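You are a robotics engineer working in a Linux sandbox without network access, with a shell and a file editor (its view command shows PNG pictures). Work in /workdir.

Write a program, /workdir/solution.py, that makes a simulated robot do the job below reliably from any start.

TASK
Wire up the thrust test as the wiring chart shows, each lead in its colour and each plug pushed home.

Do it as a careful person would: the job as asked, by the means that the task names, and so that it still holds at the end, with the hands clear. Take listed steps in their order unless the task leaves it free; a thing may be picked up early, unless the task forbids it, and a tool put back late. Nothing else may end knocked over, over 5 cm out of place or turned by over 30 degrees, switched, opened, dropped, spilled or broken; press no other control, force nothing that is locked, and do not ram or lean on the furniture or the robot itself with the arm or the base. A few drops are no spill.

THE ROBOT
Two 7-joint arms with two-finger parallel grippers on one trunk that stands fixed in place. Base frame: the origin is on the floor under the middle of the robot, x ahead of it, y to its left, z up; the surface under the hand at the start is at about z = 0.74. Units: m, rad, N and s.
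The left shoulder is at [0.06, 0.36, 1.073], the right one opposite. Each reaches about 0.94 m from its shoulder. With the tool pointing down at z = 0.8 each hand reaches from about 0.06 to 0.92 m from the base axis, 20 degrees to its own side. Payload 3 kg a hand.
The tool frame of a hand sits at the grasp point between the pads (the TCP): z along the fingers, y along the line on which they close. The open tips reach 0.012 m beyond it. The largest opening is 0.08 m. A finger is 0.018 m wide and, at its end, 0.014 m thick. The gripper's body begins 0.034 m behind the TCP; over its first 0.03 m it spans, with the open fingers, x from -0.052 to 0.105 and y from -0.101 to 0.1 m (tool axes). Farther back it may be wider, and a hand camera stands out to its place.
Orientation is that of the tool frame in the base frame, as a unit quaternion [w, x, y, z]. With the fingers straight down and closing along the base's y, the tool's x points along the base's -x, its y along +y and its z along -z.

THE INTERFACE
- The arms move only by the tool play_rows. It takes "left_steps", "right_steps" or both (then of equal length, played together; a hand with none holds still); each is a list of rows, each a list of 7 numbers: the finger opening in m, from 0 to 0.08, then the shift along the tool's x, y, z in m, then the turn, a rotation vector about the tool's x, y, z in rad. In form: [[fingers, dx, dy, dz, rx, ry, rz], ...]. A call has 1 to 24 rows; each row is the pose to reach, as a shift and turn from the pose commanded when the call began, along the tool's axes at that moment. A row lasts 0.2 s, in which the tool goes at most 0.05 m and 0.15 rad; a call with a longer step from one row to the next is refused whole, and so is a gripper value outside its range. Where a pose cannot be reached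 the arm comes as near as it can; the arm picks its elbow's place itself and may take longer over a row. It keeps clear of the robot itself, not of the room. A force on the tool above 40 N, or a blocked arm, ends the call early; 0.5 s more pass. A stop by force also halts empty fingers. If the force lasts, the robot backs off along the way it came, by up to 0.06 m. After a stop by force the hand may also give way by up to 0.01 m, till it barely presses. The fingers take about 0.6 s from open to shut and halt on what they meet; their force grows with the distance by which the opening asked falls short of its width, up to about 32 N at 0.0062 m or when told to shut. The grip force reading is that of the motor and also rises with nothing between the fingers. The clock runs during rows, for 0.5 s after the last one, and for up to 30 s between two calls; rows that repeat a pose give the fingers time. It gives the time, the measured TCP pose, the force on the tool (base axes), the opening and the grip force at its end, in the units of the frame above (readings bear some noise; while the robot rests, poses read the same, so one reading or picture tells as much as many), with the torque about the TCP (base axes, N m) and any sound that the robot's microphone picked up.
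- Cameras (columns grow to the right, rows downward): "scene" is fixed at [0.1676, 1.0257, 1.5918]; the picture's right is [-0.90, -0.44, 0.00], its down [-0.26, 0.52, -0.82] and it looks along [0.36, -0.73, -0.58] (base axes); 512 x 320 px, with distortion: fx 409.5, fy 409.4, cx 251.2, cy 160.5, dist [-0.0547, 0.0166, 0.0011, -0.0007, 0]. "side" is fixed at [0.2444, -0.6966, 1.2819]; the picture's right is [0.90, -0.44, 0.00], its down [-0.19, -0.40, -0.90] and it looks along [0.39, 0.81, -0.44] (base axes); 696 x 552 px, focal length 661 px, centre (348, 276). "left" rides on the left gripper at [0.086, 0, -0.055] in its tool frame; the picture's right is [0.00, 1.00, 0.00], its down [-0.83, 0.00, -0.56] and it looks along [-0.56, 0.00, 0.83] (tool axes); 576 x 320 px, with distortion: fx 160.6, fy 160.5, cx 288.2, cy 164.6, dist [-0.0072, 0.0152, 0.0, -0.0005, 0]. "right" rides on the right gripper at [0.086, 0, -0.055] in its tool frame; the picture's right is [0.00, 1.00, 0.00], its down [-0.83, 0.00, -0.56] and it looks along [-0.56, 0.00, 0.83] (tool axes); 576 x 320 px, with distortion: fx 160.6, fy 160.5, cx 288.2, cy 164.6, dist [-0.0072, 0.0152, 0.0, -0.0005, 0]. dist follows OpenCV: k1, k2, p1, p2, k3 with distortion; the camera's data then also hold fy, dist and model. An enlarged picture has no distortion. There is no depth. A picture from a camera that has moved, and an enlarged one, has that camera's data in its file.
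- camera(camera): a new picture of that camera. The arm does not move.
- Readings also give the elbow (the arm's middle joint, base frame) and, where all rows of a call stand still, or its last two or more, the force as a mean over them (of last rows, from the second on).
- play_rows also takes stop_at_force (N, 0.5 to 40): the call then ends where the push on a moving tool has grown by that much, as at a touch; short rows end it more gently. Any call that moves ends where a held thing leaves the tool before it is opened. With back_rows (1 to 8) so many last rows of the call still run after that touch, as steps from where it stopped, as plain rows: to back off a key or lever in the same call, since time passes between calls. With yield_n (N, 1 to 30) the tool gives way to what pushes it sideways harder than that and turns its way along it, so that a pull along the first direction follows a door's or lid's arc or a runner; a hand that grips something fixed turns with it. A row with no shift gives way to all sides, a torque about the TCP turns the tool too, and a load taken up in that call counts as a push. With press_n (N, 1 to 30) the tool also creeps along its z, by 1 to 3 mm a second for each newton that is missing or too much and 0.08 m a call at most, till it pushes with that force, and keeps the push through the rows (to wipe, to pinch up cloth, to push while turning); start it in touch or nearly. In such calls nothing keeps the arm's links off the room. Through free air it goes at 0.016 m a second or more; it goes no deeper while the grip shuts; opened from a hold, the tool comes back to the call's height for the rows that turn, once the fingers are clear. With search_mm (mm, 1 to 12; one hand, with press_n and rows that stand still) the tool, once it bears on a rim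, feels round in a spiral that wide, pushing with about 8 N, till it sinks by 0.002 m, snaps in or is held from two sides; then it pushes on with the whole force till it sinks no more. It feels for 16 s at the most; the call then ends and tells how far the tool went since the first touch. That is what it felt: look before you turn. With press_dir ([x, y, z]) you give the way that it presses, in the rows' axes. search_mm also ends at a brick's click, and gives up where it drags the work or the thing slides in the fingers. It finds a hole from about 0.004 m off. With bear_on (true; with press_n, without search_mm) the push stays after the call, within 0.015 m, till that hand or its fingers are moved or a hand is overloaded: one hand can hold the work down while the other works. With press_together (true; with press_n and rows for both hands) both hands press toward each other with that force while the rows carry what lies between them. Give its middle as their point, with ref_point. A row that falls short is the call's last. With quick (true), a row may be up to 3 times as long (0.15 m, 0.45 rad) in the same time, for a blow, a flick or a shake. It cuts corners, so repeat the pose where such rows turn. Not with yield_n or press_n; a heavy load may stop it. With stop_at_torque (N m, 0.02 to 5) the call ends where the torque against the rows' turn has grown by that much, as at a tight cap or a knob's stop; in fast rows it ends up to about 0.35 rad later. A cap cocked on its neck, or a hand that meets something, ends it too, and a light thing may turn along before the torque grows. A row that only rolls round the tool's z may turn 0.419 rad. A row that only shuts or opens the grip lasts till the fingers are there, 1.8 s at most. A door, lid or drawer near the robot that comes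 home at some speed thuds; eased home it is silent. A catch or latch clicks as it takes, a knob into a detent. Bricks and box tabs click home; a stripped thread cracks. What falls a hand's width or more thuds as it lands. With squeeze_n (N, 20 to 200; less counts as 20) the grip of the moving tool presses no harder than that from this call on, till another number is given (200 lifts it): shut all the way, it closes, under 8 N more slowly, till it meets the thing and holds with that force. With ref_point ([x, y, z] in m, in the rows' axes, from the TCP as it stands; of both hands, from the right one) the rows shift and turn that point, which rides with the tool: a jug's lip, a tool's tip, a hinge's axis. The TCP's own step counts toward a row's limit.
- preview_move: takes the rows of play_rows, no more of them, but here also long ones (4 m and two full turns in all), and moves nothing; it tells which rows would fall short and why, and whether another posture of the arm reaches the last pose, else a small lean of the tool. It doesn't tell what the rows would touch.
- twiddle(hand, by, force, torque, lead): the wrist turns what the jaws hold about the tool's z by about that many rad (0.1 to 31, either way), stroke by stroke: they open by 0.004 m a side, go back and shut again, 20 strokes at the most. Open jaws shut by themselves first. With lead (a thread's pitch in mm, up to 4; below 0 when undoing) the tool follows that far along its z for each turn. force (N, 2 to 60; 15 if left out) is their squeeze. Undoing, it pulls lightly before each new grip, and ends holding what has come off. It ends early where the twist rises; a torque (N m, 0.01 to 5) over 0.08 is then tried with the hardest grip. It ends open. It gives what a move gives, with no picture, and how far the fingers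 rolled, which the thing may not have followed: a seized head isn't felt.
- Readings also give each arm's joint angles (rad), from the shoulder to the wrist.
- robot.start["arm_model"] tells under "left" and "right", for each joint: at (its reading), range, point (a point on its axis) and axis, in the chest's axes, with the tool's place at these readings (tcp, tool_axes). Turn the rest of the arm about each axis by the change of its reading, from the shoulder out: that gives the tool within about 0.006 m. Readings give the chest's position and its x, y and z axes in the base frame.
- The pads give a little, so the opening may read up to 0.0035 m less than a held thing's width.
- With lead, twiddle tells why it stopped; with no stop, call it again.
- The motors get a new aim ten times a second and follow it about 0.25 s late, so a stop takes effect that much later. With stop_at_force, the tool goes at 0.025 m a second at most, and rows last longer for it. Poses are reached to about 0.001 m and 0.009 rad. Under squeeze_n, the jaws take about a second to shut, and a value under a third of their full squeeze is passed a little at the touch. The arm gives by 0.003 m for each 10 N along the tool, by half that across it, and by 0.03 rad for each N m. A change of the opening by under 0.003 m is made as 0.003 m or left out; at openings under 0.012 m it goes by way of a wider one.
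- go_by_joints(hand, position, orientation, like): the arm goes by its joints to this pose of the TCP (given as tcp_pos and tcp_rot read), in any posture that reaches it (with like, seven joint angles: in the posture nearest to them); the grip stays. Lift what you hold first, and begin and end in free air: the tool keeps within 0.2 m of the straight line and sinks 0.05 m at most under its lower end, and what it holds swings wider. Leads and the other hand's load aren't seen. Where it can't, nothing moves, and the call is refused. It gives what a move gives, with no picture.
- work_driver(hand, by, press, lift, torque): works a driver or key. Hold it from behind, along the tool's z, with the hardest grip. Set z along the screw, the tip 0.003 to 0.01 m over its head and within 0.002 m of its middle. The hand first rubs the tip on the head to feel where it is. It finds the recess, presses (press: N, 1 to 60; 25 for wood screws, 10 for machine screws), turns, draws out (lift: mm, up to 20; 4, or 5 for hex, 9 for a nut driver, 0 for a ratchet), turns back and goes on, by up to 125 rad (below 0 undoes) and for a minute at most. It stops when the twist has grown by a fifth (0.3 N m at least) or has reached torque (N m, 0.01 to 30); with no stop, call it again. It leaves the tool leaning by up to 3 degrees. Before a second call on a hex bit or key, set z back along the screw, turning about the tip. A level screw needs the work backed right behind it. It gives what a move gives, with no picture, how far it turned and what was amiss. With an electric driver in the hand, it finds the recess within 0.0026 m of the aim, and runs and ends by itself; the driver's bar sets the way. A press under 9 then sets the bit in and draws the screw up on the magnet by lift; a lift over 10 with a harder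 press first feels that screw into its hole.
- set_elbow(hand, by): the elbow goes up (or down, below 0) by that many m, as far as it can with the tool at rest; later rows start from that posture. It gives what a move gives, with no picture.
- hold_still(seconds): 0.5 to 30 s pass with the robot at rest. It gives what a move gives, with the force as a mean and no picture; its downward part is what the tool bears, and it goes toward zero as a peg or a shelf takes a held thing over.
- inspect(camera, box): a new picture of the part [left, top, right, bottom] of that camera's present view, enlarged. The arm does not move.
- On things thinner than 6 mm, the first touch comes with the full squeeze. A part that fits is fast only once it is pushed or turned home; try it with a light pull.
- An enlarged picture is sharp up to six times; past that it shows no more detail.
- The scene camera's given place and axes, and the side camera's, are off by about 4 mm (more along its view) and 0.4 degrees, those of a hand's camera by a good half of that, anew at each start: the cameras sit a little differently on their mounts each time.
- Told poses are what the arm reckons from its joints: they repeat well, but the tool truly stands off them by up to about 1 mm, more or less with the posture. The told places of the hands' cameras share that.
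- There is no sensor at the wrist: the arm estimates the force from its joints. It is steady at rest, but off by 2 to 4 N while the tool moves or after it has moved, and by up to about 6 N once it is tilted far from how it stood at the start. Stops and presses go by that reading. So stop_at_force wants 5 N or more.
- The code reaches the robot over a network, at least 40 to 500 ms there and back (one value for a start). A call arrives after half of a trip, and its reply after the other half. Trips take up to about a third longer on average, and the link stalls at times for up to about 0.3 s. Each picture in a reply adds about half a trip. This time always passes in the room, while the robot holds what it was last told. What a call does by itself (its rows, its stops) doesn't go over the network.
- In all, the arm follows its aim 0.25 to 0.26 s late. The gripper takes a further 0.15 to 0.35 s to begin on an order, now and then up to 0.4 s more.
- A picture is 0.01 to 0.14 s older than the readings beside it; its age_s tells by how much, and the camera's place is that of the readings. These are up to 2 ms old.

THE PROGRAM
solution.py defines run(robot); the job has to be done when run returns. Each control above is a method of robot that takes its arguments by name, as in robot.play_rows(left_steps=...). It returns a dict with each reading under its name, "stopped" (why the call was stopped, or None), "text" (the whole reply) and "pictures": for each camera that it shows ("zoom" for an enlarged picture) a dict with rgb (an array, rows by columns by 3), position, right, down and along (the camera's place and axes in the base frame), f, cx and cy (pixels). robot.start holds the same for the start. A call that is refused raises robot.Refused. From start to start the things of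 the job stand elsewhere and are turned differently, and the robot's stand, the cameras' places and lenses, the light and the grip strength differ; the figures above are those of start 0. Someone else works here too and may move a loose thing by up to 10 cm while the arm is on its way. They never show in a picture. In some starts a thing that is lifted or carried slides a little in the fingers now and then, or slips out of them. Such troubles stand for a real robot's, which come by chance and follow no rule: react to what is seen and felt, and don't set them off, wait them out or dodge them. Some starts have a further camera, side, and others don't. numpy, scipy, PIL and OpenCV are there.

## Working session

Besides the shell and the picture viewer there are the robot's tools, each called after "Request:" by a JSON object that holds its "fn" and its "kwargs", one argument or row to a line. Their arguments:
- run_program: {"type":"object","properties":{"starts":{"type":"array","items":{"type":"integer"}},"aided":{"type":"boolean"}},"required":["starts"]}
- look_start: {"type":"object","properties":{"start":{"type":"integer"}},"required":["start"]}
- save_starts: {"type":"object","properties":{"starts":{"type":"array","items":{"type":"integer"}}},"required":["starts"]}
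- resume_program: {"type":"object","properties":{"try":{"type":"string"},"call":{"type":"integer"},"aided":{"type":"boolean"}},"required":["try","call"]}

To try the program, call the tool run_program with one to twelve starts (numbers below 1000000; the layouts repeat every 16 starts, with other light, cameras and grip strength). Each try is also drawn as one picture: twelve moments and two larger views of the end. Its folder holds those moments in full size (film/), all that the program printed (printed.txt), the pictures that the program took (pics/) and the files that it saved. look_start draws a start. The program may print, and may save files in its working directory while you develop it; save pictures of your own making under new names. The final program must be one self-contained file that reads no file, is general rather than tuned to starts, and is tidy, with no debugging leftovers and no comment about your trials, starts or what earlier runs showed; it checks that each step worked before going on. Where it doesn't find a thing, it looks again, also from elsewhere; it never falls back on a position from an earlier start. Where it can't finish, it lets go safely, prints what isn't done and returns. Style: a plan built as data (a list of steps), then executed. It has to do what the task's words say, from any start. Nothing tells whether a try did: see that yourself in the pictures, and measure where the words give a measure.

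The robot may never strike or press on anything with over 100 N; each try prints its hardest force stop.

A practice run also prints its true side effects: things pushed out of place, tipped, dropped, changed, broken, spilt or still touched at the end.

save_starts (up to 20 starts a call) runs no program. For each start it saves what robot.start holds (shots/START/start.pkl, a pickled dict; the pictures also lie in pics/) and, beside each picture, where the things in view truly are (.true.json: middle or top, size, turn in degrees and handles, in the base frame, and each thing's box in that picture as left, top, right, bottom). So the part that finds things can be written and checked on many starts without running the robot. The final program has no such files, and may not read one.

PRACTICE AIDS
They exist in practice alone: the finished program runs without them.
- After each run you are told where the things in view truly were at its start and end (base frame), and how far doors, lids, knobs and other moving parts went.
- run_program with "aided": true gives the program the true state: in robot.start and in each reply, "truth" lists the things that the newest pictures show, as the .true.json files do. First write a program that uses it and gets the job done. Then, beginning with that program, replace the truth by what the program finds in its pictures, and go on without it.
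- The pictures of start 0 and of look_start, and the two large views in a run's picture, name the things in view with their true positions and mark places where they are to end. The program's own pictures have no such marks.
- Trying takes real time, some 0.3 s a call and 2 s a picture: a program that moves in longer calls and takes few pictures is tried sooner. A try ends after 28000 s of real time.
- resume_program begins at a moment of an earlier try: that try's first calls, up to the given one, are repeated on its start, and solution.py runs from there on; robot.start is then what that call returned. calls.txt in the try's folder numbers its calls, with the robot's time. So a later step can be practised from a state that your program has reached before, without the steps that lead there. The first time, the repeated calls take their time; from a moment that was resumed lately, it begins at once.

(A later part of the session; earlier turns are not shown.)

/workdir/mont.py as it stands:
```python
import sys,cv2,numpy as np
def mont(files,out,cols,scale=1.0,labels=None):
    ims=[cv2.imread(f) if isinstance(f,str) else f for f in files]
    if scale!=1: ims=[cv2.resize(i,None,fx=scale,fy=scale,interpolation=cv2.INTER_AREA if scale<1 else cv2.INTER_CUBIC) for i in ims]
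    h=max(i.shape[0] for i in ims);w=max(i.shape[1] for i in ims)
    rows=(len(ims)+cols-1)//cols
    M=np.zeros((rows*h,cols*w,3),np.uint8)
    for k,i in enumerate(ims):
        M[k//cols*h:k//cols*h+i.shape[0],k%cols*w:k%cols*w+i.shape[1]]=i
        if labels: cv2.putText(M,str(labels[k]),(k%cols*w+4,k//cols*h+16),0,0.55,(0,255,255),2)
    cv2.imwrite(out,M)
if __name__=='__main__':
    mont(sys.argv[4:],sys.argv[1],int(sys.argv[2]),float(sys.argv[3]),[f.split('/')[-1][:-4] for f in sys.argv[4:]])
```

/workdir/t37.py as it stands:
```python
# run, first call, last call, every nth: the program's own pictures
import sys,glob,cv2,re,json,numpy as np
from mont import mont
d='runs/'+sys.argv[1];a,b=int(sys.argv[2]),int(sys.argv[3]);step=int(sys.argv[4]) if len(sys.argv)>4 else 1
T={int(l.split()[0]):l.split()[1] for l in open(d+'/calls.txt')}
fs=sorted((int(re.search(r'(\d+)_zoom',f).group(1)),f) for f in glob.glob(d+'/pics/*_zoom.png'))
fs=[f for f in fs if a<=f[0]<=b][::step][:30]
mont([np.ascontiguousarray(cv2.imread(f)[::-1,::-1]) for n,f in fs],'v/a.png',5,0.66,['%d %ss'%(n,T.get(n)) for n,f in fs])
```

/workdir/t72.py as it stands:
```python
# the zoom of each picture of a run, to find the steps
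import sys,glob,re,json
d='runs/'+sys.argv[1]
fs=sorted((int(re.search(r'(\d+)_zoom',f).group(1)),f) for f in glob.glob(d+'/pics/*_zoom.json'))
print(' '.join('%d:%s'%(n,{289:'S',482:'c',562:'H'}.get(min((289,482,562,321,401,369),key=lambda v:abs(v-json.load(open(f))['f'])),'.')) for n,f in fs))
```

View /workdir/runs/038_start860014/film.png

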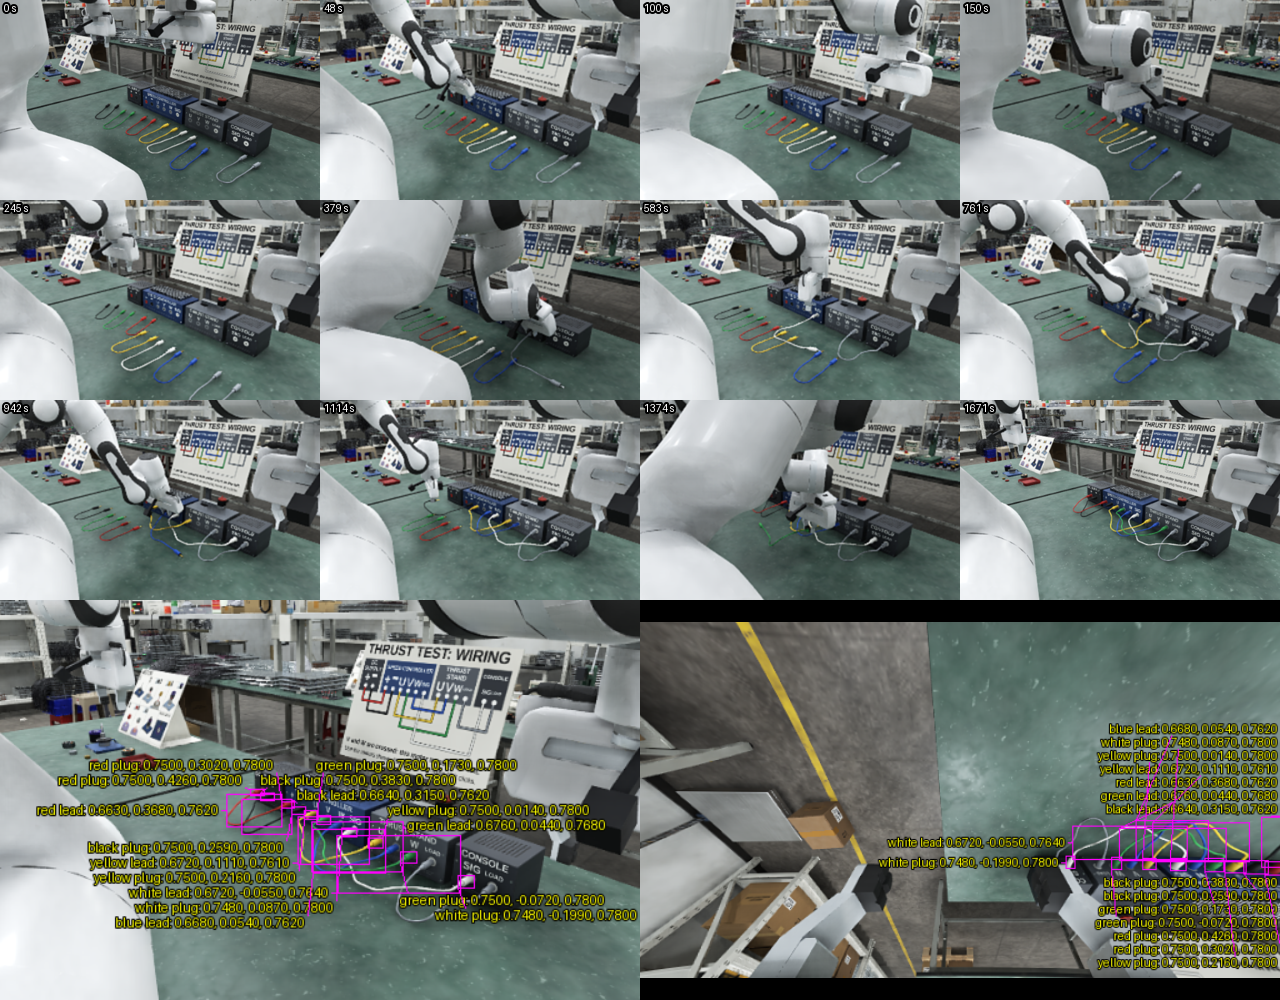

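```bash
cd /workdir && python3 t72.py 038_start860014; echo; python3 t72.py 038_start760013; echo; python3 - <<'E'
L=[l.split() for l in open('runs/038_start860014/calls.txt')]
p=0;s=''
for l in L:
    t=float(l[1]);s+='%s:%s%.1f '%(l[0],l[3][0],t-p);p=t
print(s)
E
ls src; wc -l src/*
```

```text
3:. 7:. 9:c 11:c 15:c 16:c 20:. 22:. 25:. 27:. 29:. 32:. 38:. 40:. 43:. 45:. 47:. 50:. 53:. 56:S 59:S 61:S 64:S 66:S 68:S 72:S 75:S 77:S 80:S 82:S 84:S 87:S 90:S 92:S 108:S 110:S 112:S 127:S 129:S 131:S 146:S 148:S 150:S 165:S 168:S 170:S 184:S 186:S 188:S 202:S 204:S 206:S 221:S 223:S 225:S 228:c 231:c 236:H 250:S 252:S 254:S 257:c 259:c 272:S 275:S 277:S 280:c 282:c 288:H 303:S 305:S 307:S 309:S 311:S 313:S 318:c 320:c 325:H 340:S 342:S 344:S 348:c 350:c 361:S 364:S 366:S 370:c 372:c 378:H 392:S 395:S 397:S 399:S 401:S 403:S 405:S 407:S 409:S 413:c 415:c 421:H 436:S 438:S 440:S 443:c 445:c 457:S 459:S 461:S 464:c 466:c 471:H 486:S 488:S 490:S 493:S 495:S 498:S 502:c 504:c 509:H 524:S 526:S 528:S 531:c 533:c 540:H 553:S 555:S 557:S 560:c 562:c 568:H 581:S 583:S 585:S 588:c 590:c 603:S 605:S 607:S 610:c 612:c 617:H 633:S 635:S 637:S 639:S 641:S 643:S 646:c 648:c 653:H 667:S 669:S 671:S 674:c 676:c 681:H 696:S 698:S 700:S 702:S 704:S 706:S 710:c 712:c 718:H 732:S 734:S 736:S 739:c 741:c 754:S 756:S 758:S 761:c 763:c 768:H 781:c 783:c 785:c 787:c 789:c 791:c 793:c 795:c 813:c 815:c 830:c 832:c 847:c 849:c 851:c 854:c 856:c 858:c 860:c 862:c 864:c 866:c 868:c 870:c 873:c 875:c 877:c 879:c 881:c 883:c 885:c 887:c 889:c 891:c 894:c 896:c 898:c 900:c 902:c 904:c

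3:. 7:. 10:c 11:c 15:c 16:c 20:. 22:. 24:. 27:. 29:. 31:. 38:. 40:. 42:. 45:. 47:. 49:. 53:. 55:S 58:S 60:S 63:S 65:S 67:S 71:S 74:S 76:S 79:S 81:S 83:S 86:S 88:S 90:S 106:S 108:S 110:S 125:S 127:S 129:S 145:S 147:S 149:S 163:S 165:S 167:S 170:S 172:S 174:S 188:S 190:S 192:S 207:S 209:S 211:S 214:c 217:c 222:H 237:S 239:S 241:S 244:c 246:c 259:S 261:S 263:S 266:c 268:c 274:H 289:S 291:S 293:S 295:S 297:S 299:S 304:c 306:c 311:H 325:S 327:S 329:S 334:c 336:c 341:H 355:S 357:S 359:S 362:S 364:S 366:S 368:S 370:S 372:S 375:c 377:c 389:S 391:S 393:S 395:S 397:S 399:S 402:c 405:c 418:S 420:S 422:S 426:c 428:c 433:H 449:S 451:S 453:S 456:c 458:c 464:H 478:S 480:S 482:S 484:S 486:S 488:S 491:c 493:c 499:H 513:S 515:S 517:S 520:c 522:c 528:H 541:S 543:S 545:S 548:c 550:c 555:H 569:S 571:S 573:S 576:c 578:c 590:S 592:S 595:S 598:c 600:c 605:H 618:S 620:S 622:S 624:S 627:S 629:S 641:S 643:S 645:S 648:c 650:c 656:H 668:S 670:S 672:S 675:c 677:c 683:H 697:S 699:S 701:S 703:S 705:S 707:S 710:c 712:c 717:H 731:S 733:S 735:S 738:c 740:c 752:S 754:S 756:S 759:c 761:c 767:H 782:c 784:c 786:c 788:c 790:c 792:c 794:c 796:c 798:c 800:c 802:c 804:c 806:c 808:c 810:c 812:c 814:c 816:c 818:c 820:c 824:c 826:c 828:c 830:c 832:c 834:c 836:c 838:c

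1:g1.7 2:g1.4 3:i0.3 4:g2.3 5:g2.1 6:i0.3 7:g2.6 8:i0.3 9:i0.4 10:g2.8 11:g2.9 12:i0.3 13:i0.5 14:g7.5 15:p1.2 16:i0.3 17:p1.9 18:i0.3 19:p1.4 20:i0.3 21:p2.0 22:i0.3 23:p1.3 24:i0.3 25:p1.4 26:i0.3 27:p1.6 28:g2.3 29:g2.3 30:p1.3 31:i0.3 32:p1.4 33:i0.3 34:p2.2 35:i0.3 36:p1.4 37:i0.3 38:p1.6 39:i0.3 40:p1.6 41:i0.3 42:p2.2 43:g2.4 44:i0.3 45:g3.3 46:i0.3 47:p1.9 48:i0.3 49:p2.0 50:i0.3 51:g4.2 52:i0.3 53:p1.9 54:i0.3 55:p1.8 56:i0.3 57:g5.7 58:g4.1 59:i0.3 60:p1.9 61:i0.3 62:p2.6 63:i0.3 64:g4.4 65:i0.3 66:p2.5 67:i0.3 68:p1.8 69:i0.3 70:g4.8 71:i0.3 72:p1.8 73:i0.3 74:p2.5 75:i0.3 76:g6.7 77:p2.0 78:p2.8 79:p2.6 80:p2.4 81:p1.2 82:p2.4 83:p1.4 84:p2.8 85:p1.6 86:g3.5 87:i0.3 88:p1.8 89:i0.3 90:p1.8 91:i0.3 92:g6.0 93:p2.0 94:p3.3 95:p2.6 96:p1.8 97:p1.2 98:p2.4 99:p1.4 100:p2.8 101:p1.6 102:g3.2 103:i0.3 104:p1.8 105:i0.3 106:p1.7 107:i0.3 108:g6.3 109:p2.0 110:p2.9 111:p2.6 112:p2.2 113:p1.2 114:p2.4 115:p1.4 116:p2.8 117:p1.6 118:p3.7 119:i0.3 120:p2.4 121:i0.3 122:p1.8 123:i0.3 124:g6.1 125:p2.0 126:p2.8 127:p2.6 128:p2.2 129:p1.2 130:p2.4 131:p1.4 132:p2.8 133:p1.6 134:g3.0 135:g3.0 136:i0.3 137:p1.8 138:i0.3 139:p2.6 140:i0.3 141:g7.4 142:p2.0 143:p2.9 144:p2.8 145:p2.2 146:p1.2 147:p2.2 148:p1.4 149:p2.8 150:p1.6 151:g2.5 152:i0.3 153:p1.8 154:i0.3 155:p2.0 156:i0.3 157:g6.1 158:p2.0 159:p2.9 160:p2.6 161:p2.0 162:p1.2 163:p2.4 164:p1.4 165:p3.2 166:p1.6 167:g2.7 168:i0.3 169:p2.5 170:i0.3 171:p1.8 172:i0.3 173:g6.7 174:p2.1 175:p2.9 176:p3.0 177:p2.2 178:p1.2 179:p2.2 180:p1.4 181:p2.8 182:p1.6 183:g2.8 184:g2.2 185:i0.3 186:p2.0 187:i0.3 188:p1.8 189:i0.4 190:g4.3 191:p1.7 192:i0.3 193:p1.9 194:i0.3 195:p1.7 196:p2.8 197:p2.5 198:p3.6 199:i0.3 200:p6.4 201:p2.7 202:p5.0 203:p1.7 204:p1.6 205:p1.6 206:p2.8 207:p1.4 208:p2.8 209:p1.4 210:g1.9 211:i0.3 212:p1.9 213:i0.3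 214:p2.0 215:i0.3 216:g6.6 217:p1.5 218:i0.3 219:p1.3 220:i0.3 221:p1.7 222:p2.8 223:p2.5 224:p6.0 225:p1.0 226:p2.7 227:p2.6 228:p1.4 229:p2.4 230:p1.6 231:g2.2 232:i0.3 233:p2.5 234:i0.3 235:p2.5 236:i0.3 237:g3.7 238:p2.5 239:i0.3 240:p1.7 241:i0.3 242:p1.7 243:p2.9 244:p2.4 245:p6.8 246:i0.3 247:p6.5 248:p2.8 249:p1.6 250:p1.6 251:p1.6 252:p1.7 253:p1.6 254:p1.6 255:p2.8 256:p1.4 257:p2.4 258:p1.4 259:g2.1 260:i0.3 261:p1.8 262:i0.3 263:p1.8 264:i0.3 265:g5.3 266:i0.3 267:p2.5 268:i0.3 269:p1.8 270:i0.3 271:g5.2 272:g3.3 273:p1.7 274:i0.3 275:p1.7 276:i0.3 277:p1.9 278:p2.8 279:p2.4 280:p7.3 281:i0.3 282:p7.0 283:p3.1 284:p1.6 285:p1.6 286:p1.6 287:p1.6 288:p1.6 289:p1.6 290:p2.8 291:p1.4 292:p3.0 293:p2.2 294:g2.1 295:i0.3 296:p1.8 297:i0.3 298:p1.8 299:i0.3 300:g6.7 301:p1.7 302:i0.2 303:p1.3 304:i0.4 305:p1.8 306:p2.9 307:p2.8 308:p5.4 309:p2.8 310:p2.4 311:p1.3 312:p2.7 313:p1.6 314:g1.8 315:i0.3 316:p1.8 317:i0.3 318:p2.3 319:i0.3 320:g7.3 321:g3.4 322:p2.5 323:i0.3 324:p1.7 325:i0.3 326:p1.8 327:p2.8 328:p2.4 329:p9.8 330:i0.3 331:p7.0 332:p2.5 333:p4.2 334:p1.6 335:p1.6 336:p1.6 337:p1.6 338:p1.6 339:p2.6 340:p1.4 341:p3.0 342:p1.4 343:g2.4 344:i0.3 345:p1.8 346:i0.3 347:p1.8 348:i0.3 349:g4.5 350:i0.3 351:p1.8 352:i0.3 353:p1.8 354:i0.3 355:g5.3 356:i0.4 357:p2.1 358:i0.3 359:p1.8 360:i0.3 361:g5.8 362:g2.5 363:p1.5 364:i0.3 365:p2.4 366:i0.3 367:p1.8 368:p2.8 369:p2.4 370:p7.0 371:i0.3 372:p6.7 373:p2.0 374:p3.8 375:p1.6 376:p1.6 377:p1.6 378:p1.6 379:p1.6 380:p2.8 381:p1.4 382:p2.6 383:p2.2 384:g1.8 385:i0.3 386:p1.8 387:i0.3 388:p2.6 389:i0.3 390:g7.5 391:p1.5 392:i0.3 393:p1.3 394:i0.3 395:p1.8 396:p2.8 397:p2.6 398:p7.7 399:p2.8 400:p2.4 401:p1.4 402:p2.8 403:p1.6 404:g1.8 405:i0.3 406:p1.8 407:i0.3 408:p2.5 409:i0.3 410:g5.3 411:p1.5 412:i0.2 413:p1.7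 414:i0.3 415:p2.0 416:p2.8 417:p2.4 418:p7.9 419:i0.3 420:p6.7 421:p2.2 422:p3.4 423:p1.6 424:p1.6 425:p1.6 426:p1.6 427:p1.6 428:p3.3 429:p1.4 430:p2.8 431:p1.4 432:g2.2 433:i0.3 434:p1.9 435:i0.3 436:p2.5 437:i0.3 438:g6.0 439:g3.3 440:i0.2 441:p2.6 442:i0.3 443:p2.6 444:i0.3 445:g4.7 446:g3.5 447:p2.5 448:i0.3 449:p1.7 450:i0.3 451:p1.9 452:p2.8 453:p2.4 454:p13.6 455:i0.3 456:p6.6 457:p2.6 458:p9.2 459:p1.6 460:p1.6 461:p1.6 462:p1.6 463:p1.6 464:p2.6 465:p1.4 466:p2.8 467:p1.4 468:g2.3 469:i0.3 470:p1.8 471:i0.3 472:p2.2 473:i0.3 474:g5.8 475:p1.5 476:i0.3 477:p1.7 478:i0.3 479:p1.8 480:p2.8 481:p2.4 482:p7.7 483:p2.3 484:i0.3 485:p6.7 486:p3.2 487:p1.6 488:p1.6 489:p1.6 490:p1.6 491:p1.6 492:p2.9 493:p1.4 494:p2.6 495:p1.4 496:g3.0 497:i0.3 498:p1.8 499:i0.3 500:p2.8 501:i0.3 502:g5.3 503:p1.8 504:i0.3 505:p1.7 506:i0.3 507:p1.7 508:p2.9 509:p2.4 510:p11.1 511:i0.3 512:p6.5 513:p3.1 514:p1.7 515:p1.6 516:p1.6 517:p1.6 518:p1.6 519:p2.8 520:p1.4 521:p3.0 522:p1.4 523:g2.3 524:i0.3 525:p2.2 526:i0.3 527:p2.5 528:i0.4 529:g7.7 530:p1.8 531:i0.3 532:p1.3 533:i0.3 534:p1.7 535:p2.9 536:p2.5 537:p6.1 538:p1.2 539:p2.7 540:p2.4 541:p1.4 542:p2.4 543:p1.6 544:g2.0 545:i0.4 546:p1.7 547:i0.3 548:p2.6 549:i0.3 550:g5.4 551:p2.3 552:i0.3 553:p1.6 554:i0.3 555:p1.8 556:p2.9 557:p2.4 558:p7.1 559:i0.3 560:p6.5 561:p3.0 562:p1.6 563:p1.6 564:p1.6 565:p1.6 566:p1.6 567:p1.6 568:p1.6 569:p2.9 570:p1.4 571:p2.4 572:p1.4 573:g2.4 574:i0.3 575:p1.9 576:i0.3 577:p1.8 578:i0.3 579:g3.2 580:i0.3 581:p1.7 582:i0.3 583:p1.8 584:i0.3 585:g3.7 586:p1.7 587:i0.3 588:p1.9 589:i0.3 590:p1.7 591:p2.8 592:p2.4 593:p13.0 594:i0.3 595:p6.5 596:p3.5 597:p1.6 598:p1.6 599:p1.6 600:p1.6 601:p1.6 602:p2.6 603:p1.4 604:p2.8 605:p1.4 606:g2.1 607:i0.3 608:p1.9 609:i0.3 610:p1.8 611:i0.3 612:g5.4 613:p1.5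 614:i0.3 615:p1.7 616:i0.3 617:p1.8 618:p2.8 619:p2.4 620:p10.0 621:i0.3 622:p6.4 623:p2.3 624:p3.4 625:p1.6 626:p1.6 627:p1.6 628:p1.6 629:p1.6 630:p3.3 631:p1.4 632:p2.6 633:p2.1 634:g2.3 635:i0.3 636:p1.9 637:i0.3 638:p2.5 639:i0.3 640:g3.3 641:i0.3 642:p2.5 643:i0.3 644:p2.5 645:i0.3 646:g4.6 647:p5.5 648:p1.8 649:i0.3 650:p1.9 651:i0.3 652:p1.9 653:p2.8 654:p2.4 655:p18.2 656:i0.3 657:p6.8 658:p3.4 659:p1.6 660:p1.6 661:p1.6 662:p1.6 663:p1.6 664:p2.9 665:p1.4 666:p2.6 667:p1.5 668:g2.8 669:g2.2 670:i0.3 671:p1.7 672:i0.3 673:p1.8 674:i0.3 675:g5.6 676:p1.7 677:i0.2 678:p1.3 679:i0.3 680:p1.7 681:p2.9 682:p2.6 683:p6.0 684:p1.2 685:p2.7 686:p2.6 687:p1.4 688:p2.4 689:p1.6 690:g5.7 691:i0.3 692:p1.9 693:i0.3 694:p1.7 695:i0.3 696:g3.6 697:p1.5 698:i0.3 699:p1.6 700:i0.3 701:p1.7 702:p2.9 703:p2.3 704:p7.2 705:i0.3 706:p6.8 707:p3.4 708:p1.6 709:p1.6 710:p1.6 711:p1.7 712:p1.7 713:p2.8 714:p1.4 715:p2.6 716:p1.4 717:g2.0 718:i0.3 719:p1.4 720:i0.3 721:p1.5 722:i0.3 723:p1.5 724:i0.3 725:p1.4 726:i0.3 727:p1.5 728:i0.3 729:p1.5 730:i0.2 731:p1.5 732:i0.3 733:g1.6 734:p1.8 735:p2.9 736:p2.4 737:p1.6 738:p1.6 739:p1.6 740:p1.6 741:p1.6 742:p1.6 743:p1.6 744:p2.8 745:p1.6 746:p2.8 747:p1.4 748:p1.3 749:i0.3 750:p1.2 751:i0.4 752:g1.6 753:p1.8 754:p2.9 755:p2.4 756:p1.6 757:p1.6 758:p1.6 759:p1.6 760:p1.5 761:p3.2 762:p1.5 763:p2.8 764:p1.4 765:p1.2 766:i0.3 767:p1.6 768:i0.3 769:g1.6 770:p1.8 771:p2.9 772:p2.4 773:p1.6 774:p1.6 775:p1.6 776:p1.6 777:p1.6 778:p2.6 779:p1.4 780:p2.6 781:p1.4 782:p1.2 783:i0.3 784:p1.5 785:i0.3 786:p1.6 787:i0.3 788:p1.5 789:i0.3 790:p1.6 791:i0.3 792:p1.5 793:i0.3 794:p1.5 795:i0.3 796:p2.2 797:i0.3 798:p1.7 799:i0.3 800:p1.6 801:i0.3 802:p2.3 803:i0.3 804:p1.4 805:i0.3 806:g4.1 807:g3.5 808:i0.3 809:p1.4 810:i0.3 811:p1.6 812:i0.3 813:p2.2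 814:i0.3 815:p2.3 816:i0.3 817:p1.4 818:i0.3 819:p1.6 820:i0.3 821:p1.5 822:i0.3 823:p1.6 824:i0.3 825:p1.5 826:i0.3 827:g3.1 828:g2.9 829:i0.3 830:p1.4 831:i0.3 832:p1.5 833:i0.3 834:p1.5 835:i0.3 836:p1.4 837:i0.3 838:p1.5 839:i0.3 840:g3.2 
a_core.py
b_panel.py
c_leads.py
d_bench.py
e_job.py
  238 src/a_core.py
  206 src/b_panel.py
  404 src/c_leads.py
   48 src/d_bench.py
  877 src/e_job.py
 1773 total
```

```bash
cd /workdir && grep -n -E "^(class|def) |^    def " solution.py
```

```text
21:class Setback(Exception):
25:def unit(v):
29:def wrap(degrees):
33:def heading(v):
37:def direction(yaw, rise=0.0):
42:def attitude(yaw, lean):
47:def sample(image, uv):
57:class View:
60:    def __init__(self, picture, mount_error, told_mount):
70:    def project(self, points):
74:    def contains(self, uv, margin=1.0):
77:    def ray(self, uv):
81:    def on_plane(self, uv, point, normal):
85:    def rectify(self, origin, per_column, per_row, columns, rows):
92:class Arm:
95:    def __init__(self, start, side):
104:    def pose(self, joints):
116:    def yaw(self, rot):
120:    def solve(self, pos, rot):
136:class Hand:
139:    def __init__(self, robot, side):
149:    def read(self, reply):
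158:    def rows(self, poses):
162:    def play(self, poses, **options):
174:    def path(self, waypoints, step):
191:    def go(self, *waypoints, step=0.045, **options):
194:    def shift(self, by, **options):
197:    def reaches(self, pos, rot):
200:    def rise(self):
205:    def travel(self, pos, rot):
221:    def set_fingers(self, opening, **options):
225:    def look(self, point, zoom):
246:def peak_offsets(profiles, offsets):
254:def measure_mount(view, width):
266:    def seen(error):
298:def ring_likeness(grey, radius):
311:def find_socket_row(views):
337:def find_ring(view, near, yaw, within=0.008):
362:def fit_instrument(sightings, rough, yaw):
366:    def places(p):
369:    def misfit(p):
391:def tint(rgb):
396:def find_terminals(grey):
423:def read_chart(view):
458:def kind_of(colour):
462:def shades_of(kind):
467:def ramp(value, low, high):
471:def disc(radius):
475:def finger_white(view, width):
482:def finger_mask(view, width):
495:class Sight:
498:    def __init__(self, view, hand, bench):
526:    def pixels(self, length):
530:    def table_behind(self, tints):
539:    def covered(self, *kinds):
544:    def shape(self, kind):
551:class Plug:
556:    def behind(self, length):
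560:    def middle(self):
564:    def back(self):
569:    def section(self):
574:    def pitch(self):
577:    def overlaps(self, other):
583:def plug_template(x, y, yaw):
596:def side_outline(view, shoulder, axis, blur):
625:def rear_outline(view, shoulder, axis, blur):
630:def end_outline(view, shoulder, axis):
640:def fit_outline(pictures, outline, model, guess, leeway, reach):
674:def fit_plug(sights, kind, plug, leeway=(0.005, 0.005, 0.003, 10, 5, 0.001), reach=0.003):
678:    def model(p):
688:def fit_seat(sights, kind, seated):
690:    def model(p):
700:def fit_hold(sight, kind, expected):
705:    def in_tool(p):
710:    def model(p):
724:class Survey:
729:    def __init__(self, sights, centre, size):
754:    def homography(self, view, z):
759:    def lift(self, sight, image, levels, outside=0.0):
765:    def drop(self, sight, layers):
770:    def agree(self, masks, covers, levels):
777:    def cells(self, points):
780:    def read(self, image, points, outside=0.0):
785:    def find_plugs(self, kind):
812:    def trace(self, kind, plug, ends):
840:    def whiteness(self, plug):
849:def hand_points(opening):
861:class Bench:
867:    def inward(self):
871:    def leftward(self):
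874:    def gap(self, points):
878:    def left(self, points):
882:    def place(self, gap, left, z):
885:    def seated(self, socket):
888:    def room(self, pos, rot, opening):
907:class Grip:
917:    def of_plug(cls, hand, plug, turn, lean, behind):
922:    def on_plug(self):
926:    def skew(self):
931:    def opening(self):
939:    def widths(self):
946:    def tip_height(self):
953:    def rot(self):
957:    def pos(self):
963:    def moved(self, point, turn):
967:    def clutter(self, survey, kind):
985:class End:
991:    def grips(self, hand, index, skews=(0,)):
1000:    def side(self):
1005:    def crosses(self, other):
1009:    def overlaid(self, survey, kind):
1014:    def clearance(self, survey, kind):
1023:def spread(places, least):
1040:class Job:
1043:    def __init__(self, robot):
1056:    def elsewhere(self):
1060:    def park(self, hand):
1065:    def use(self, hand):
1070:    def hands_for(self, point):
1074:    def sight(self, hand, point, zoom):
1077:    def survey(self, hand, centre, height=0.32):
1098:    def calibrate(self, side):
1108:    def find_instruments(self):
1116:    def measure_sockets(self, side):
1142:    def study_chart(self):
1147:    def learn_white(self, hand, values):
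1156:    def find_leads(self):
1181:    def open_sockets(self, colour):
1184:    def anchor(self, colour):
1188:    def has_twin(self, colour):
1193:    def loose_plugs(self, survey, kind):
1198:    def ends_in(self, survey, colour, hand):
1212:    def locate(self, colour):
1236:    def follow(self, colour):
1250:    def fits(self, grip):
1253:    def misses(self, grip):
1257:    def can_take(self, grip, survey, colour):
1261:    def can_move(self, grip, target):
1267:    def look_closely(self, grip, colour, plug):
1282:    def take(self, grip, colour, plug=None):
1303:    def carry(self, hand, *waypoints):
1307:    def let_go(self, hand, opening=PLUG_OPENING):
1317:    def lay_down(self, hand):
1324:    def pull_back(self, colour):
1346:    def pull_back_beside(self, colour):
1352:    def way_over(self, grip, course, cost):
1362:    def lay_out(self, hand, colour, side):
1379:    def untangle(self, survey, colour, ends):
1395:    def awkwardness(self, plug, socket, survey, clearance):
1405:    def strain(self, colour, grip, target):
1415:    def moves_by_plug(self, grip, socket):
1429:    def moves_by_cable(grip, end):
1441:    def rearrange(self, survey, colour, end, socket):
1474:    def left_before(self, colour, socket):
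1479:    def way_up(self, hand):
1485:    def look_at_hold(self, hand, colour, socket, expected):
1499:    def push(self, hand, socket, farthest):
1514:    def enter(self, hand, colour, socket, hold):
1536:    def carry_in(self, grip, colour, plug, socket):
1555:    def pairings(self, colour, ends):
1565:    def draw_out(self, colour):
1575:    def advance(self, colour):
1597:    def wire(self, colour):
1606:    def stands_out(self, hand, colour, socket, aside):
1619:    def take_seated(self, hand, colour, socket, out, by_sleeve=False):
1628:    def hand_at(self, socket):
1632:    def make_sure(self, socket):
1655:    def check(self, socket):
1660:    def unplug(self, colour, socket):
1676:    def start_over(self, colour):
1686:    def recover(self):
1697:    def clear(self):
1701:    def left_undone(self):
1709:class Step:
1734:def carry_out(job, step, refused):
1746:def run(robot):
```

```bash
cd /workdir && sed -n 136,245p solution.py; echo ...; sed -n 1248,1325p solution.py; echo ...; sed -n 1474,1753p solution.py
```

```text
class Hand:
    """One arm, moved to poses given in the base frame."""

    def __init__(self, robot, side):
        self.robot, self.side = robot, side
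        self.arm = Arm(robot.start, side)
        self.lens = robot.start["pictures"][side]
        self.mount_error, self.white = np.zeros(3), np.zeros(3)
        self.opening, self.clicked = OPEN, False
        self.read(robot.start)
        self.pos, self.rot = self.told_pos, self.told_rot
        self.told_mount = self.rot.T @ (self.lens["position"] - self.pos)

    def read(self, reply):
        w, x, y, z = reply[self.side + "_tcp_rot"]
        self.told_rot = Rotation.from_quat([x, y, z, w]).as_matrix()
        self.told_pos = np.array(reply[self.side + "_tcp_pos"])
        self.force = np.array(reply[self.side + "_ft_force"])
        self.width = reply[self.side + "_grip_width"]
        self.stopped = reply["stopped"]
        self.clicked |= "snap" in str(reply.get("heard"))

    def rows(self, poses):
        return [[float(v) for v in (self.opening, *self.rot.T @ (pos - self.pos),
                                    *Rotation.from_matrix(self.rot.T @ rot).as_rotvec())] for pos, rot in poses]

    def play(self, poses, **options):
        """Plays the poses as rows. True if the hand got to the last one."""
        for first in range(0, len(poses), 18):
            part = poses[first:first + 18]
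            self.read(self.robot.play_rows(**{self.side + "_steps": self.rows(part)}, **options))
            self.pos, self.rot = part[-1]
            off = Rotation.from_matrix(self.rot.T @ self.told_rot).magnitude()
            if self.stopped or np.linalg.norm(self.told_pos - self.pos) > 0.004 or off > 0.03:
                self.pos, self.rot = self.told_pos, self.told_rot
                return False
        return True

    def path(self, waypoints, step):
        """Poses along straight lines through the waypoints (place, attitude or None)."""
        poses, pos, rot = [], self.pos, self.rot
        for to_pos, to_rot in waypoints:
            to_pos, to_rot = np.asarray(to_pos, float), rot if to_rot is None else to_rot
            yaw, to_yaw = self.arm.yaw(rot), self.arm.yaw(to_rot)
            spin = Rotation.from_euler("z", to_yaw - yaw, degrees=True)
            rest = Rotation.from_matrix((spin.as_matrix() @ rot).T @ to_rot).as_rotvec()
            angle = np.radians(abs(to_yaw - yaw)) + np.linalg.norm(rest)
            count = int(max(1, np.ceil(np.linalg.norm(to_pos - pos) / step), np.ceil(angle / 0.14)))
            for share in np.arange(1, count + 1) / count:
                turn = Rotation.from_euler("z", (to_yaw - yaw) * share, degrees=True).as_matrix()
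                poses.append((pos + (to_pos - pos) * share,
                              turn @ rot @ Rotation.from_rotvec(rest * share).as_matrix()))
            pos, rot = to_pos, to_rot
        return poses

    def go(self, *waypoints, step=0.045, **options):
        return self.play(self.path(waypoints, step), **options)

    def shift(self, by, **options):
        return self.go((self.pos + by, None), **options)

    def reaches(self, pos, rot):
        return self.arm.solve(pos, rot) is not None

    def rise(self):
        """Straight up to where nothing on the bench is in the way."""
        if self.pos[2] < FREE_HEIGHT - 0.005:
            self.shift(Z * (FREE_HEIGHT - self.pos[2]))

    def travel(self, pos, rot):
        """Through the free air to a pose there, arriving with the elbow up."""
        self.rise()
        joints = self.arm.solve(pos, rot)
        if joints is not None:
            x, y, z, w = Rotation.from_matrix(rot).as_quat()
            try:
                self.read(self.robot.go_by_joints(hand=self.side, position=pos.tolist(), orientation=[w, x, y, z],
                                                  like=joints.tolist()))
                self.pos, self.rot = self.told_pos, self.told_rot
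                if np.linalg.norm(self.pos - pos) < 0.005:
                    return True
            except self.robot.Refused:
                pass
        return self.go((pos, rot))

    def set_fingers(self, opening, **options):
        self.opening = opening
        self.play([(self.pos, self.rot)] * 6, **options)

    def look(self, point, zoom):
        """An enlarged picture around a point. It also tells where the tool stands."""
        local = CAMERA_AXES @ (self.rot.T @ (np.asarray(point) - self.pos) - CAMERA_AT - self.mount_error)
        size = np.array(self.lens["rgb"].shape[1::-1])
        middle = self.lens["f"] * local[:2] / max(local[2], 1e-3) + [self.lens["cx"], self.lens["cy"]]
        half = size / zoom / 2
        middle = np.clip(middle, half, size - half)
        box = [int(round(v)) for v in (*(middle - half), *(middle + half))]
        picture = self.robot.inspect(camera=self.side, box=box)["pictures"]["zoom"]
        view = View(picture, self.mount_error, self.told_mount)
        self.pos, self.rot = view.tool_pos, view.tool_rot
        return view


# ---------------------------------------------------------------- the camera's mount

# The seam between a dark pad and its light finger in the tool frame, y counted from the pad's face.
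PAD_SEAM = np.array([(0.0094, 0.0092, 0.0071), (0.0094, 0.0092, -0.0068),
                     (0.0094, 0.0078, -0.0068), (-0.0086, 0.0078, -0.0068)])


...
    # ---- taking and laying down

    def fits(self, grip):
        return self.bench.room(grip.pos, grip.rot, grip.opening) > 0.006 and grip.hand.reaches(grip.pos, grip.rot)

    def misses(self, grip):
        """How often the fingers have failed at this place."""
        return sum(np.linalg.norm((point - grip.point)[:2]) < 0.006 for point in self.missed_at)

    def can_take(self, grip, survey, colour):
        allowed = 25 if grip.on_plug else 8
        return grip.clutter(survey, kind_of(colour)) + 13 * self.misses(grip) <= allowed and self.fits(grip)

    def can_move(self, grip, target):
        """Whether the hand gets to the other hold, well inside the table, without winding its wrist the long way."""
        swing = grip.hand.arm.yaw(target.rot) - grip.hand.arm.yaw(grip.rot)
        inside = abs(self.bench.left(target.point)) < TABLE_REACH
        return inside and abs(swing - (target.yaw - grip.yaw)) < 1 and self.fits(target)

    def look_closely(self, grip, colour, plug):
        """Sees a loose plug once more on the way down to it, and gives the hold and the plug as they are then."""
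        hand = grip.hand
        if plug.middle[2] < LYING + 0.005 and abs(plug.pitch) < 14:
            level = direction(heading(plug.axis))
            plug = Plug(np.r_[plug.middle[:2], LYING] + level * BODY / 2, level)
        sights = []
        for up, rot in ((0.13, attitude(grip.yaw, 0)), (0.095, grip.rot)):
            hand.go((grip.pos + Z * up, rot))
            sights.append(self.sight(hand, plug.middle, 3))
        plug, share = fit_plug(sights, kind_of(colour), plug, (0.005, 0.005, 0.00003, 8, 0.1, 0.8), 0.005)
        if share < 0.3:
            raise Setback(f"the {colour} plug is no longer where it was seen")
        return Grip.of_plug(hand, plug, grip.yaw - grip.forward, grip.lean, grip.behind), plug

    def take(self, grip, colour, plug=None):
        """Closes the fingers on a plug or a cable."""
        hand = self.use(grip.hand)
        self.missed_at.append(grip.point)
        self.verified.clear()
        hand.travel(np.r_[grip.pos[:2], FREE_HEIGHT], attitude(grip.yaw, 0))
        hand.opening, hand.clicked = grip.opening, False
        if plug and grip.on_plug:
            grip, plug = self.look_closely(grip, colour, plug)
        if not hand.go((grip.pos + Z * 0.095, grip.rot), (grip.pos + Z * 0.045, None), step=0.025):
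            raise Setback(f"the hand did not get above the {colour} lead")
        hand.go(*[(grip.pos + Z * up, grip.rot) for up in (0.014, 0.009, 0.005, 0.002, 0.0)], stop_at_force=8)
        if hand.told_pos[2] > grip.pos[2] + 0.0035 - grip.tip_height / 2:
            raise Setback(f"the hand met something on its way down to the {colour} lead")
        hand.set_fingers(0.0, squeeze_n=200 if grip.lean else 20)
        if not grip.widths[0] < hand.width < grip.widths[1]:
            raise Setback(f"the fingers closed to {hand.width * 1000:.1f} mm at the {colour} lead")
        self.missed_at.pop()
        self.held = grip
        return grip, plug

    def carry(self, hand, *waypoints):
        """Moves a held lead; slowly and ready to stop at a tug once there is a plugged lead for it to hang on."""
        return hand.go(*waypoints, **({"stop_at_force": 8} if self.plugged else {"step": 0.02}))

    def let_go(self, hand, opening=PLUG_OPENING):
        """Opens the fingers if they are shut, and wide once they are over the lead, so that it cannot wedge in them."""
        self.held = None
        if not hand.opening:
            hand.set_fingers(opening)
            hand.go((hand.pos + Z * 0.03 - hand.rot[:, 2] * [1, 1, 0] * 0.015, None), step=0.012)
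            hand.set_fingers(OPEN)
        hand.rise()
        hand.opening = OPEN

    def lay_down(self, hand):
        """Lets go on the table; of a plug so wide that it has room to spring round."""
        hand.go((np.r_[hand.pos[:2], TABLE + 0.017], None), stop_at_force=6)
        self.let_go(hand, 0.05 if self.held.on_plug else PLUG_OPENING)

    # ---- making room

    def pull_back(self, colour):
        """Draws a lead into its lane away from the instruments, where no plugged lead will hang over its plugs."""
...
    def left_before(self, colour, socket):
        """Where to hold a plug before its socket: a little toward the lead's other one, to leave the cable slack."""
        sockets = self.bench.sockets
        return self.bench.left(0.6 * sockets[socket] + 0.4 * sockets[list(self.chart[colour])].mean(0))

    def way_up(self, hand):
        """The way on which a held plug gets to the carrying height without touching those in the sockets."""
        lifted = hand.pos + Z * 0.014
        free = lifted - self.bench.inward * max(0.0, CLEAR_GAP - self.bench.gap(lifted))
        return [(lifted, None), (free, None), (np.r_[free[:2], CARRY_HEIGHT], None)]

    def look_at_hold(self, hand, colour, socket, expected):
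        """Brings the held plug before its socket and sees, against the table, where it sits between the fingers."""
        bench = self.bench
        pos = bench.place(0.16, self.left_before(colour, socket), TABLE + 0.072)
        way = [*self.way_up(hand), (np.r_[pos[:2], CARRY_HEIGHT], attitude(bench.yaw, 10)),
               (pos, attitude(bench.yaw, -5))]
        if not self.carry(hand, *way):
            raise Setback(f"the {colour} plug did not get to its socket")
        self.last_seen[colour] = pos
        hold = fit_hold(self.sight(hand, hand.pos + hand.rot @ expected.middle, 3.5), kind_of(colour), expected)
        if hold is None or hand.width < 0.009:
            raise Setback(f"the {colour} plug does not show between the fingers")
        return hold

    def push(self, hand, socket, farthest):
        """Pushes in short stages, giving way sideways lest the pin bind, till the plug has clicked and stands firm."""
        inward, at_rest, relief = self.bench.inward, hand.force, np.zeros(3)
        for _ in range(14):
            hand.shift(inward * 0.003 + relief, step=0.001)
            force = (at_rest - hand.force) @ inward
            relief = ARM_GIVE * (hand.force - at_rest + inward * force) + Z * ARM_SAG * (force > 5)
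            if self.plugged[socket] == CLICKED and force > (20 if hand.clicked else 30):
                self.plugged[socket] = HOME
            elif hand.clicked:
                self.plugged[socket] = CLICKED
            if self.plugged[socket] == HOME or force > 34 or hand.stopped or (hand.told_pos - farthest) @ inward > 0:
                break
        self.let_go(hand)

    def enter(self, hand, colour, socket, hold):
        """Puts the held plug's pin into its socket. Gives the hand's place with the plug home; None if it missed."""
        bench = self.bench
        lean = np.degrees(np.arctan2(hold.axis[2], -hold.axis[0]))
        rot = attitude(bench.yaw, np.clip(lean, LEAST_LEAN, 34))
        home = self.aims[hand][socket] + bench.inward * PIN / 2 - rot @ hold.behind(-PIN / 2)
        fingers = np.min((self.aims[hand][socket] - home - hand_points(0.013)[-28:] @ rot.T) @ bench.inward)
        if not 13 < lean < 39 or fingers < 0.002:
            raise Setback(f"the {colour} plug sits askew in the fingers")
        before = home - bench.inward * (PIN + 0.005)
        if not hand.go((before + Z * 0.025 - bench.inward * 0.02, rot), (before, rot), stop_at_force=8):
            raise Setback(f"the {colour} plug met something in front of its socket")
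        hand.go((before, rot), (home, rot), step=0.002, stop_at_force=7)
        if (home - hand.told_pos) @ bench.inward > 0.011:
            hand.play([(hand.pos, hand.rot)] * 4, press_n=12, press_dir=(rot.T @ bench.inward).tolist(), search_mm=5)
            hand.pos, hand.rot = hand.told_pos, hand.told_rot
        short = (home - hand.pos) @ bench.inward
        if short < 0.0135 and np.linalg.norm(hand.pos + bench.inward * short - home) < 0.0045 and hand.width > 0.009:
            return hand.pos + bench.inward * short
        hand.go((before - bench.inward * 0.015, rot), step=0.008)
        return None

    def carry_in(self, grip, colour, plug, socket):
        """Takes a plug to its socket and pushes it in; if it does not click, it is pushed once more from behind."""
        grip, plug = self.take(grip, colour, plug)
        hand = grip.hand
        along = unit(hand.rot.T @ direction(grip.yaw, plug.pitch) * [1, 0, 1])
        expected = Plug(hand.rot.T @ (grip.point - hand.pos) * [1, 0, 1] + along * GRIP_BEHIND, along)
        self.missed_at.append(grip.point)
        for _ in range(2):
            home = self.enter(hand, colour, socket, self.look_at_hold(hand, colour, socket, expected))
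            if home is not None:
                self.missed_at.pop()
                self.plugged[socket], self.held = STARTED, None
                self.last_seen[colour] = self.bench.seated(socket).behind(0.1)
                self.push(hand, socket, home + self.bench.inward * 0.004)
                if self.plugged[socket] != HOME:
                    self.make_sure(socket)
                return
        raise Setback(f"the {colour} plug missed {SOCKETS[socket]}")

    def pairings(self, colour, ends):
        """Which loose end may go into which socket next without crossing the lead's legs, the shortest way first."""
        sockets = self.open_sockets(colour)
        if len(ends) < len(sockets):
            ways = np.linalg.norm(self.bench.sockets[sockets] - ends[0].plug.shoulder, axis=1)
            return [(ends[0], sockets[np.argmin(ways)])]
        outward = [sign * (self.bench.sockets[k] - end.plug.shoulder) @ self.bench.leftward
                   for sign, end, k in zip((1, -1), ends, sockets)]
        return [(ends[k], sockets[k]) for k in np.argsort(outward) if outward[k] >= min(-0.02, max(outward))]

    def draw_out(self, colour):
        """For a plug that shows nowhere on the table: looks whether it is in its socket, else tows it into the open."""
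        sockets = self.open_sockets(colour)
        for socket in sockets:
            self.plugged[socket] = STARTED
            self.make_sure(socket)
        if self.open_sockets(colour) == sockets:
            survey, end = self.follow(colour)
            self.rearrange(survey, colour, end, sockets[0])

    def advance(self, colour):
        """Does the next thing for a lead: plugs in an end, or lays it where it can be taken."""
        survey, ends = self.locate(colour)
        if not ends:
            return self.draw_out(colour)
        if self.untangle(survey, colour, ends):
            return
        pairings = self.pairings(colour, ends)
        for end, socket in pairings:
            hands = sorted(self.hands, key=lambda hand: -hand.arm.sign * self.bench.sockets[socket, 1])
            grips = [Grip.of_plug(hand, end.plug, turn, lean, GRIP_BEHIND)
                     for turn, lean in ((0, LEAN), (-12, LEAN), (12, LEAN), (0, LEAST_LEAN))
                     for hand in hands if socket in self.aims[hand]]
            grip = next((grip for grip in grips if self.can_take(grip, survey, colour)), None)
            if grip:
                self.carry_in(grip, colour, end.plug, socket)
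                for other in ends:
                    if other is not end:
                        self.last_seen[colour] = 0.7 * other.plug.middle + 0.3 * self.bench.seated(socket).behind(0.1)
                return
        self.rearrange(survey, colour, *pairings[self.attempt % len(pairings)])

    def wire(self, colour):
        for _ in range(6):
            if self.open_sockets(colour):
                self.advance(colour)
        if self.open_sockets(colour):
            raise Setback(f"the {colour} lead is not plugged in yet")

    # ---- checking and finishing

    def stands_out(self, hand, colour, socket, aside):
        """How far the plug in a socket stands out of its place, seen from above; None if no plug shows there."""
        bench, plug = self.bench, Plug(self.aims[hand][socket], self.bench.inward)
        rot, sights = attitude(bench.yaw, 5), []
        for left in bench.left(plug.shoulder) + np.array([aside, -aside]):
            pos = bench.place(0.0, left, FREE_HEIGHT)
            if np.linalg.norm(pos - hand.pos) < 0.15:
                hand.go((pos, rot))
            else:
                hand.travel(pos, rot)
            sights.append(self.sight(hand, plug.behind(BODY), 3))
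        return fit_seat(sights, kind_of(colour), plug)

    def take_seated(self, hand, colour, socket, out, by_sleeve=False):
        """Takes a plug in a socket by its body, or by its sleeve to push on its back."""
        bench = self.bench
        behind, up = (BODY + 0.014, 0.003) if by_sleeve else (GRIP_BEHIND + 0.003, 0.0)
        point = self.aims[hand][socket] - bench.inward * (out + behind) + Z * up
        grip, _ = self.take(Grip(hand, point, bench.yaw, bench.yaw, LEAST_LEAN, behind), colour)
        self.held = None
        return grip

    def hand_at(self, socket):
        return self.use(max((hand for hand in self.hands if socket in self.aims[hand]),
                            key=lambda hand: hand.arm.sign * self.bench.sockets[socket, 1]))

    def make_sure(self, socket):
        """Looks at the plug in a socket, and pushes it again until it has clicked and shows in its place."""
        colour, hand = next(colour for colour in COLOURS if socket in self.chart[colour]), self.hand_at(socket)
        pushes, shown = 0, False
        for aside in np.roll([0.035, 0.015, 0.055, 0.025, 0.045], self.attempt):
            out = self.stands_out(hand, colour, socket, aside)
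            if out is None:
                continue
            shown = True
            if out > 0.003:
                self.plugged[socket] = min(self.plugged[socket], CLICKED)
            elif self.plugged[socket] == HOME or out < 0.0015 and pushes > 2:
                self.plugged[socket] = HOME
                self.verified.add(socket)
                return
            if pushes < 4:
                by_sleeve = (pushes + self.attempt + (self.plugged[socket] == STARTED)) % 2 == 1
                grip = self.take_seated(hand, colour, socket, out, by_sleeve)
                self.push(hand, socket, grip.pos + self.bench.inward * (out + (0.011 if by_sleeve else 0.005)))
                pushes += 1
        if not shown:
            del self.plugged[socket]

    def check(self, socket):
        """Looks at a plug that went in, unless it showed home and no lead was touched since."""
        if socket in self.plugged and socket not in self.verified:
            self.make_sure(socket)

    def unplug(self, colour, socket):
        """Pulls a plug straight out of its socket and brings it out over the table. Gives the hand that holds it."""
        bench, hand = self.bench, self.hand_at(socket)
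        out = self.stands_out(hand, colour, socket, 0.035 + self.elsewhere / 2)
        if out is None:
            raise Setback(f"the {colour} plug does not show in {SOCKETS[socket]}")
        grip = self.take_seated(hand, colour, socket, out)
        self.plugged[socket] = STARTED
        if not hand.shift(-bench.inward * (PIN + 0.012), step=0.002, stop_at_force=35) or hand.width < 0.009:
            raise Setback(f"the {colour} plug did not come out of {SOCKETS[socket]}")
        del self.plugged[socket]
        self.held = grip.moved(bench.place(0.17, self.left_before(colour, socket), TABLE), 0)
        self.last_seen[colour] = self.held.point
        self.carry(hand, *self.way_up(hand), (np.r_[self.held.pos[:2], CARRY_HEIGHT], None))
        return hand

    def start_over(self, colour):
        """Where a lead is only half in, or a plug will not go home: pulls its plugs out and lays it out anew."""
        if any(self.plugged.get(k) != HOME for k in self.chart[colour]):
            for socket in [k for k in self.chart[colour] if k in self.plugged]:
                hand = self.unplug(colour, socket)
                if self.anchor(colour):
                    self.lay_down(hand)
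                else:
                    self.lay_out(hand, colour, 1 if socket == self.chart[colour][0] else -1)

    def recover(self):
        """After a setback: lays what a hand holds back where it was taken, and lifts the hands clear."""
        if self.held:
            hand, pos = self.held.hand, self.held.pos
            if hand.width > 0.0006:
                hand.go((np.r_[hand.pos[:2], max(hand.pos[2], TABLE + 0.07)], None),
                        (np.r_[pos[:2], TABLE + 0.07], self.held.rot), stop_at_force=8)
                self.lay_down(hand)
        for hand in self.hands:
            self.let_go(hand)

    def clear(self):
        for hand in self.hands:
            self.park(hand)

    def left_undone(self):
        if not self.chart:
            return ["no lead is plugged in"]
        return [f"the {colour} plug is not home in {SOCKETS[k]}"
                for colour in COLOURS for k in self.chart[colour] if self.plugged.get(k) != HOME]


@dataclass
class Step:
    """A step of the job, how often it is tried, and whether the job ends if it fails."""
    action: object
    arguments: tuple = ()
    tries: int = 3
    vital: bool = False


# Grey goes first: once it is in, any light plug that still lies loose is white.
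WIRING = [
    *[Step(action, (colour,), tries) for colour in ("grey", "white", "yellow", "blue", "black", "red", "green")
      for action, tries in ((Job.wire, 4), (Job.start_over, 3), (Job.wire, 5), (Job.pull_back_beside, 2))],
    *[Step(Job.check, (socket,)) for socket in range(len(SOCKETS))],
]
PLAN = [
    *[Step(Job.calibrate, (side,), tries=5, vital=True) for side in ("right", "left")],
    Step(Job.find_instruments, tries=5, vital=True),
    *[Step(Job.measure_sockets, (side,), tries=5, vital=True) for side in ("right", "left")],
    Step(Job.study_chart, tries=8, vital=True),
    Step(Job.find_leads, tries=5, vital=True),
    *[Step(Job.pull_back, (colour,)) for colour in ("grey", "blue", "white", "yellow", "red", "green", "black")],
    *WIRING * 3,
]


def carry_out(job, step, refused):
    """Tries a step until it works or its tries are used up."""
    for job.attempt in range(step.tries):
        try:
            step.action(job, *step.arguments)
            return True
        except (Setback, ValueError, refused) as setback:
            print(f"Setback: {setback}.")
            job.recover()
    return False


def run(robot):
    job = Job(robot)
    for step in PLAN:
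        if not carry_out(job, step, robot.Refused) and step.vital:
            break
    job.clear()
    undone = job.left_undone()
    print("Not done: " + "; ".join(undone) + "." if undone else "All plugs are home.")
```

```bash
cd /workdir && python3 t37.py 038_start860014 781 904
```

```text
(no output)
```

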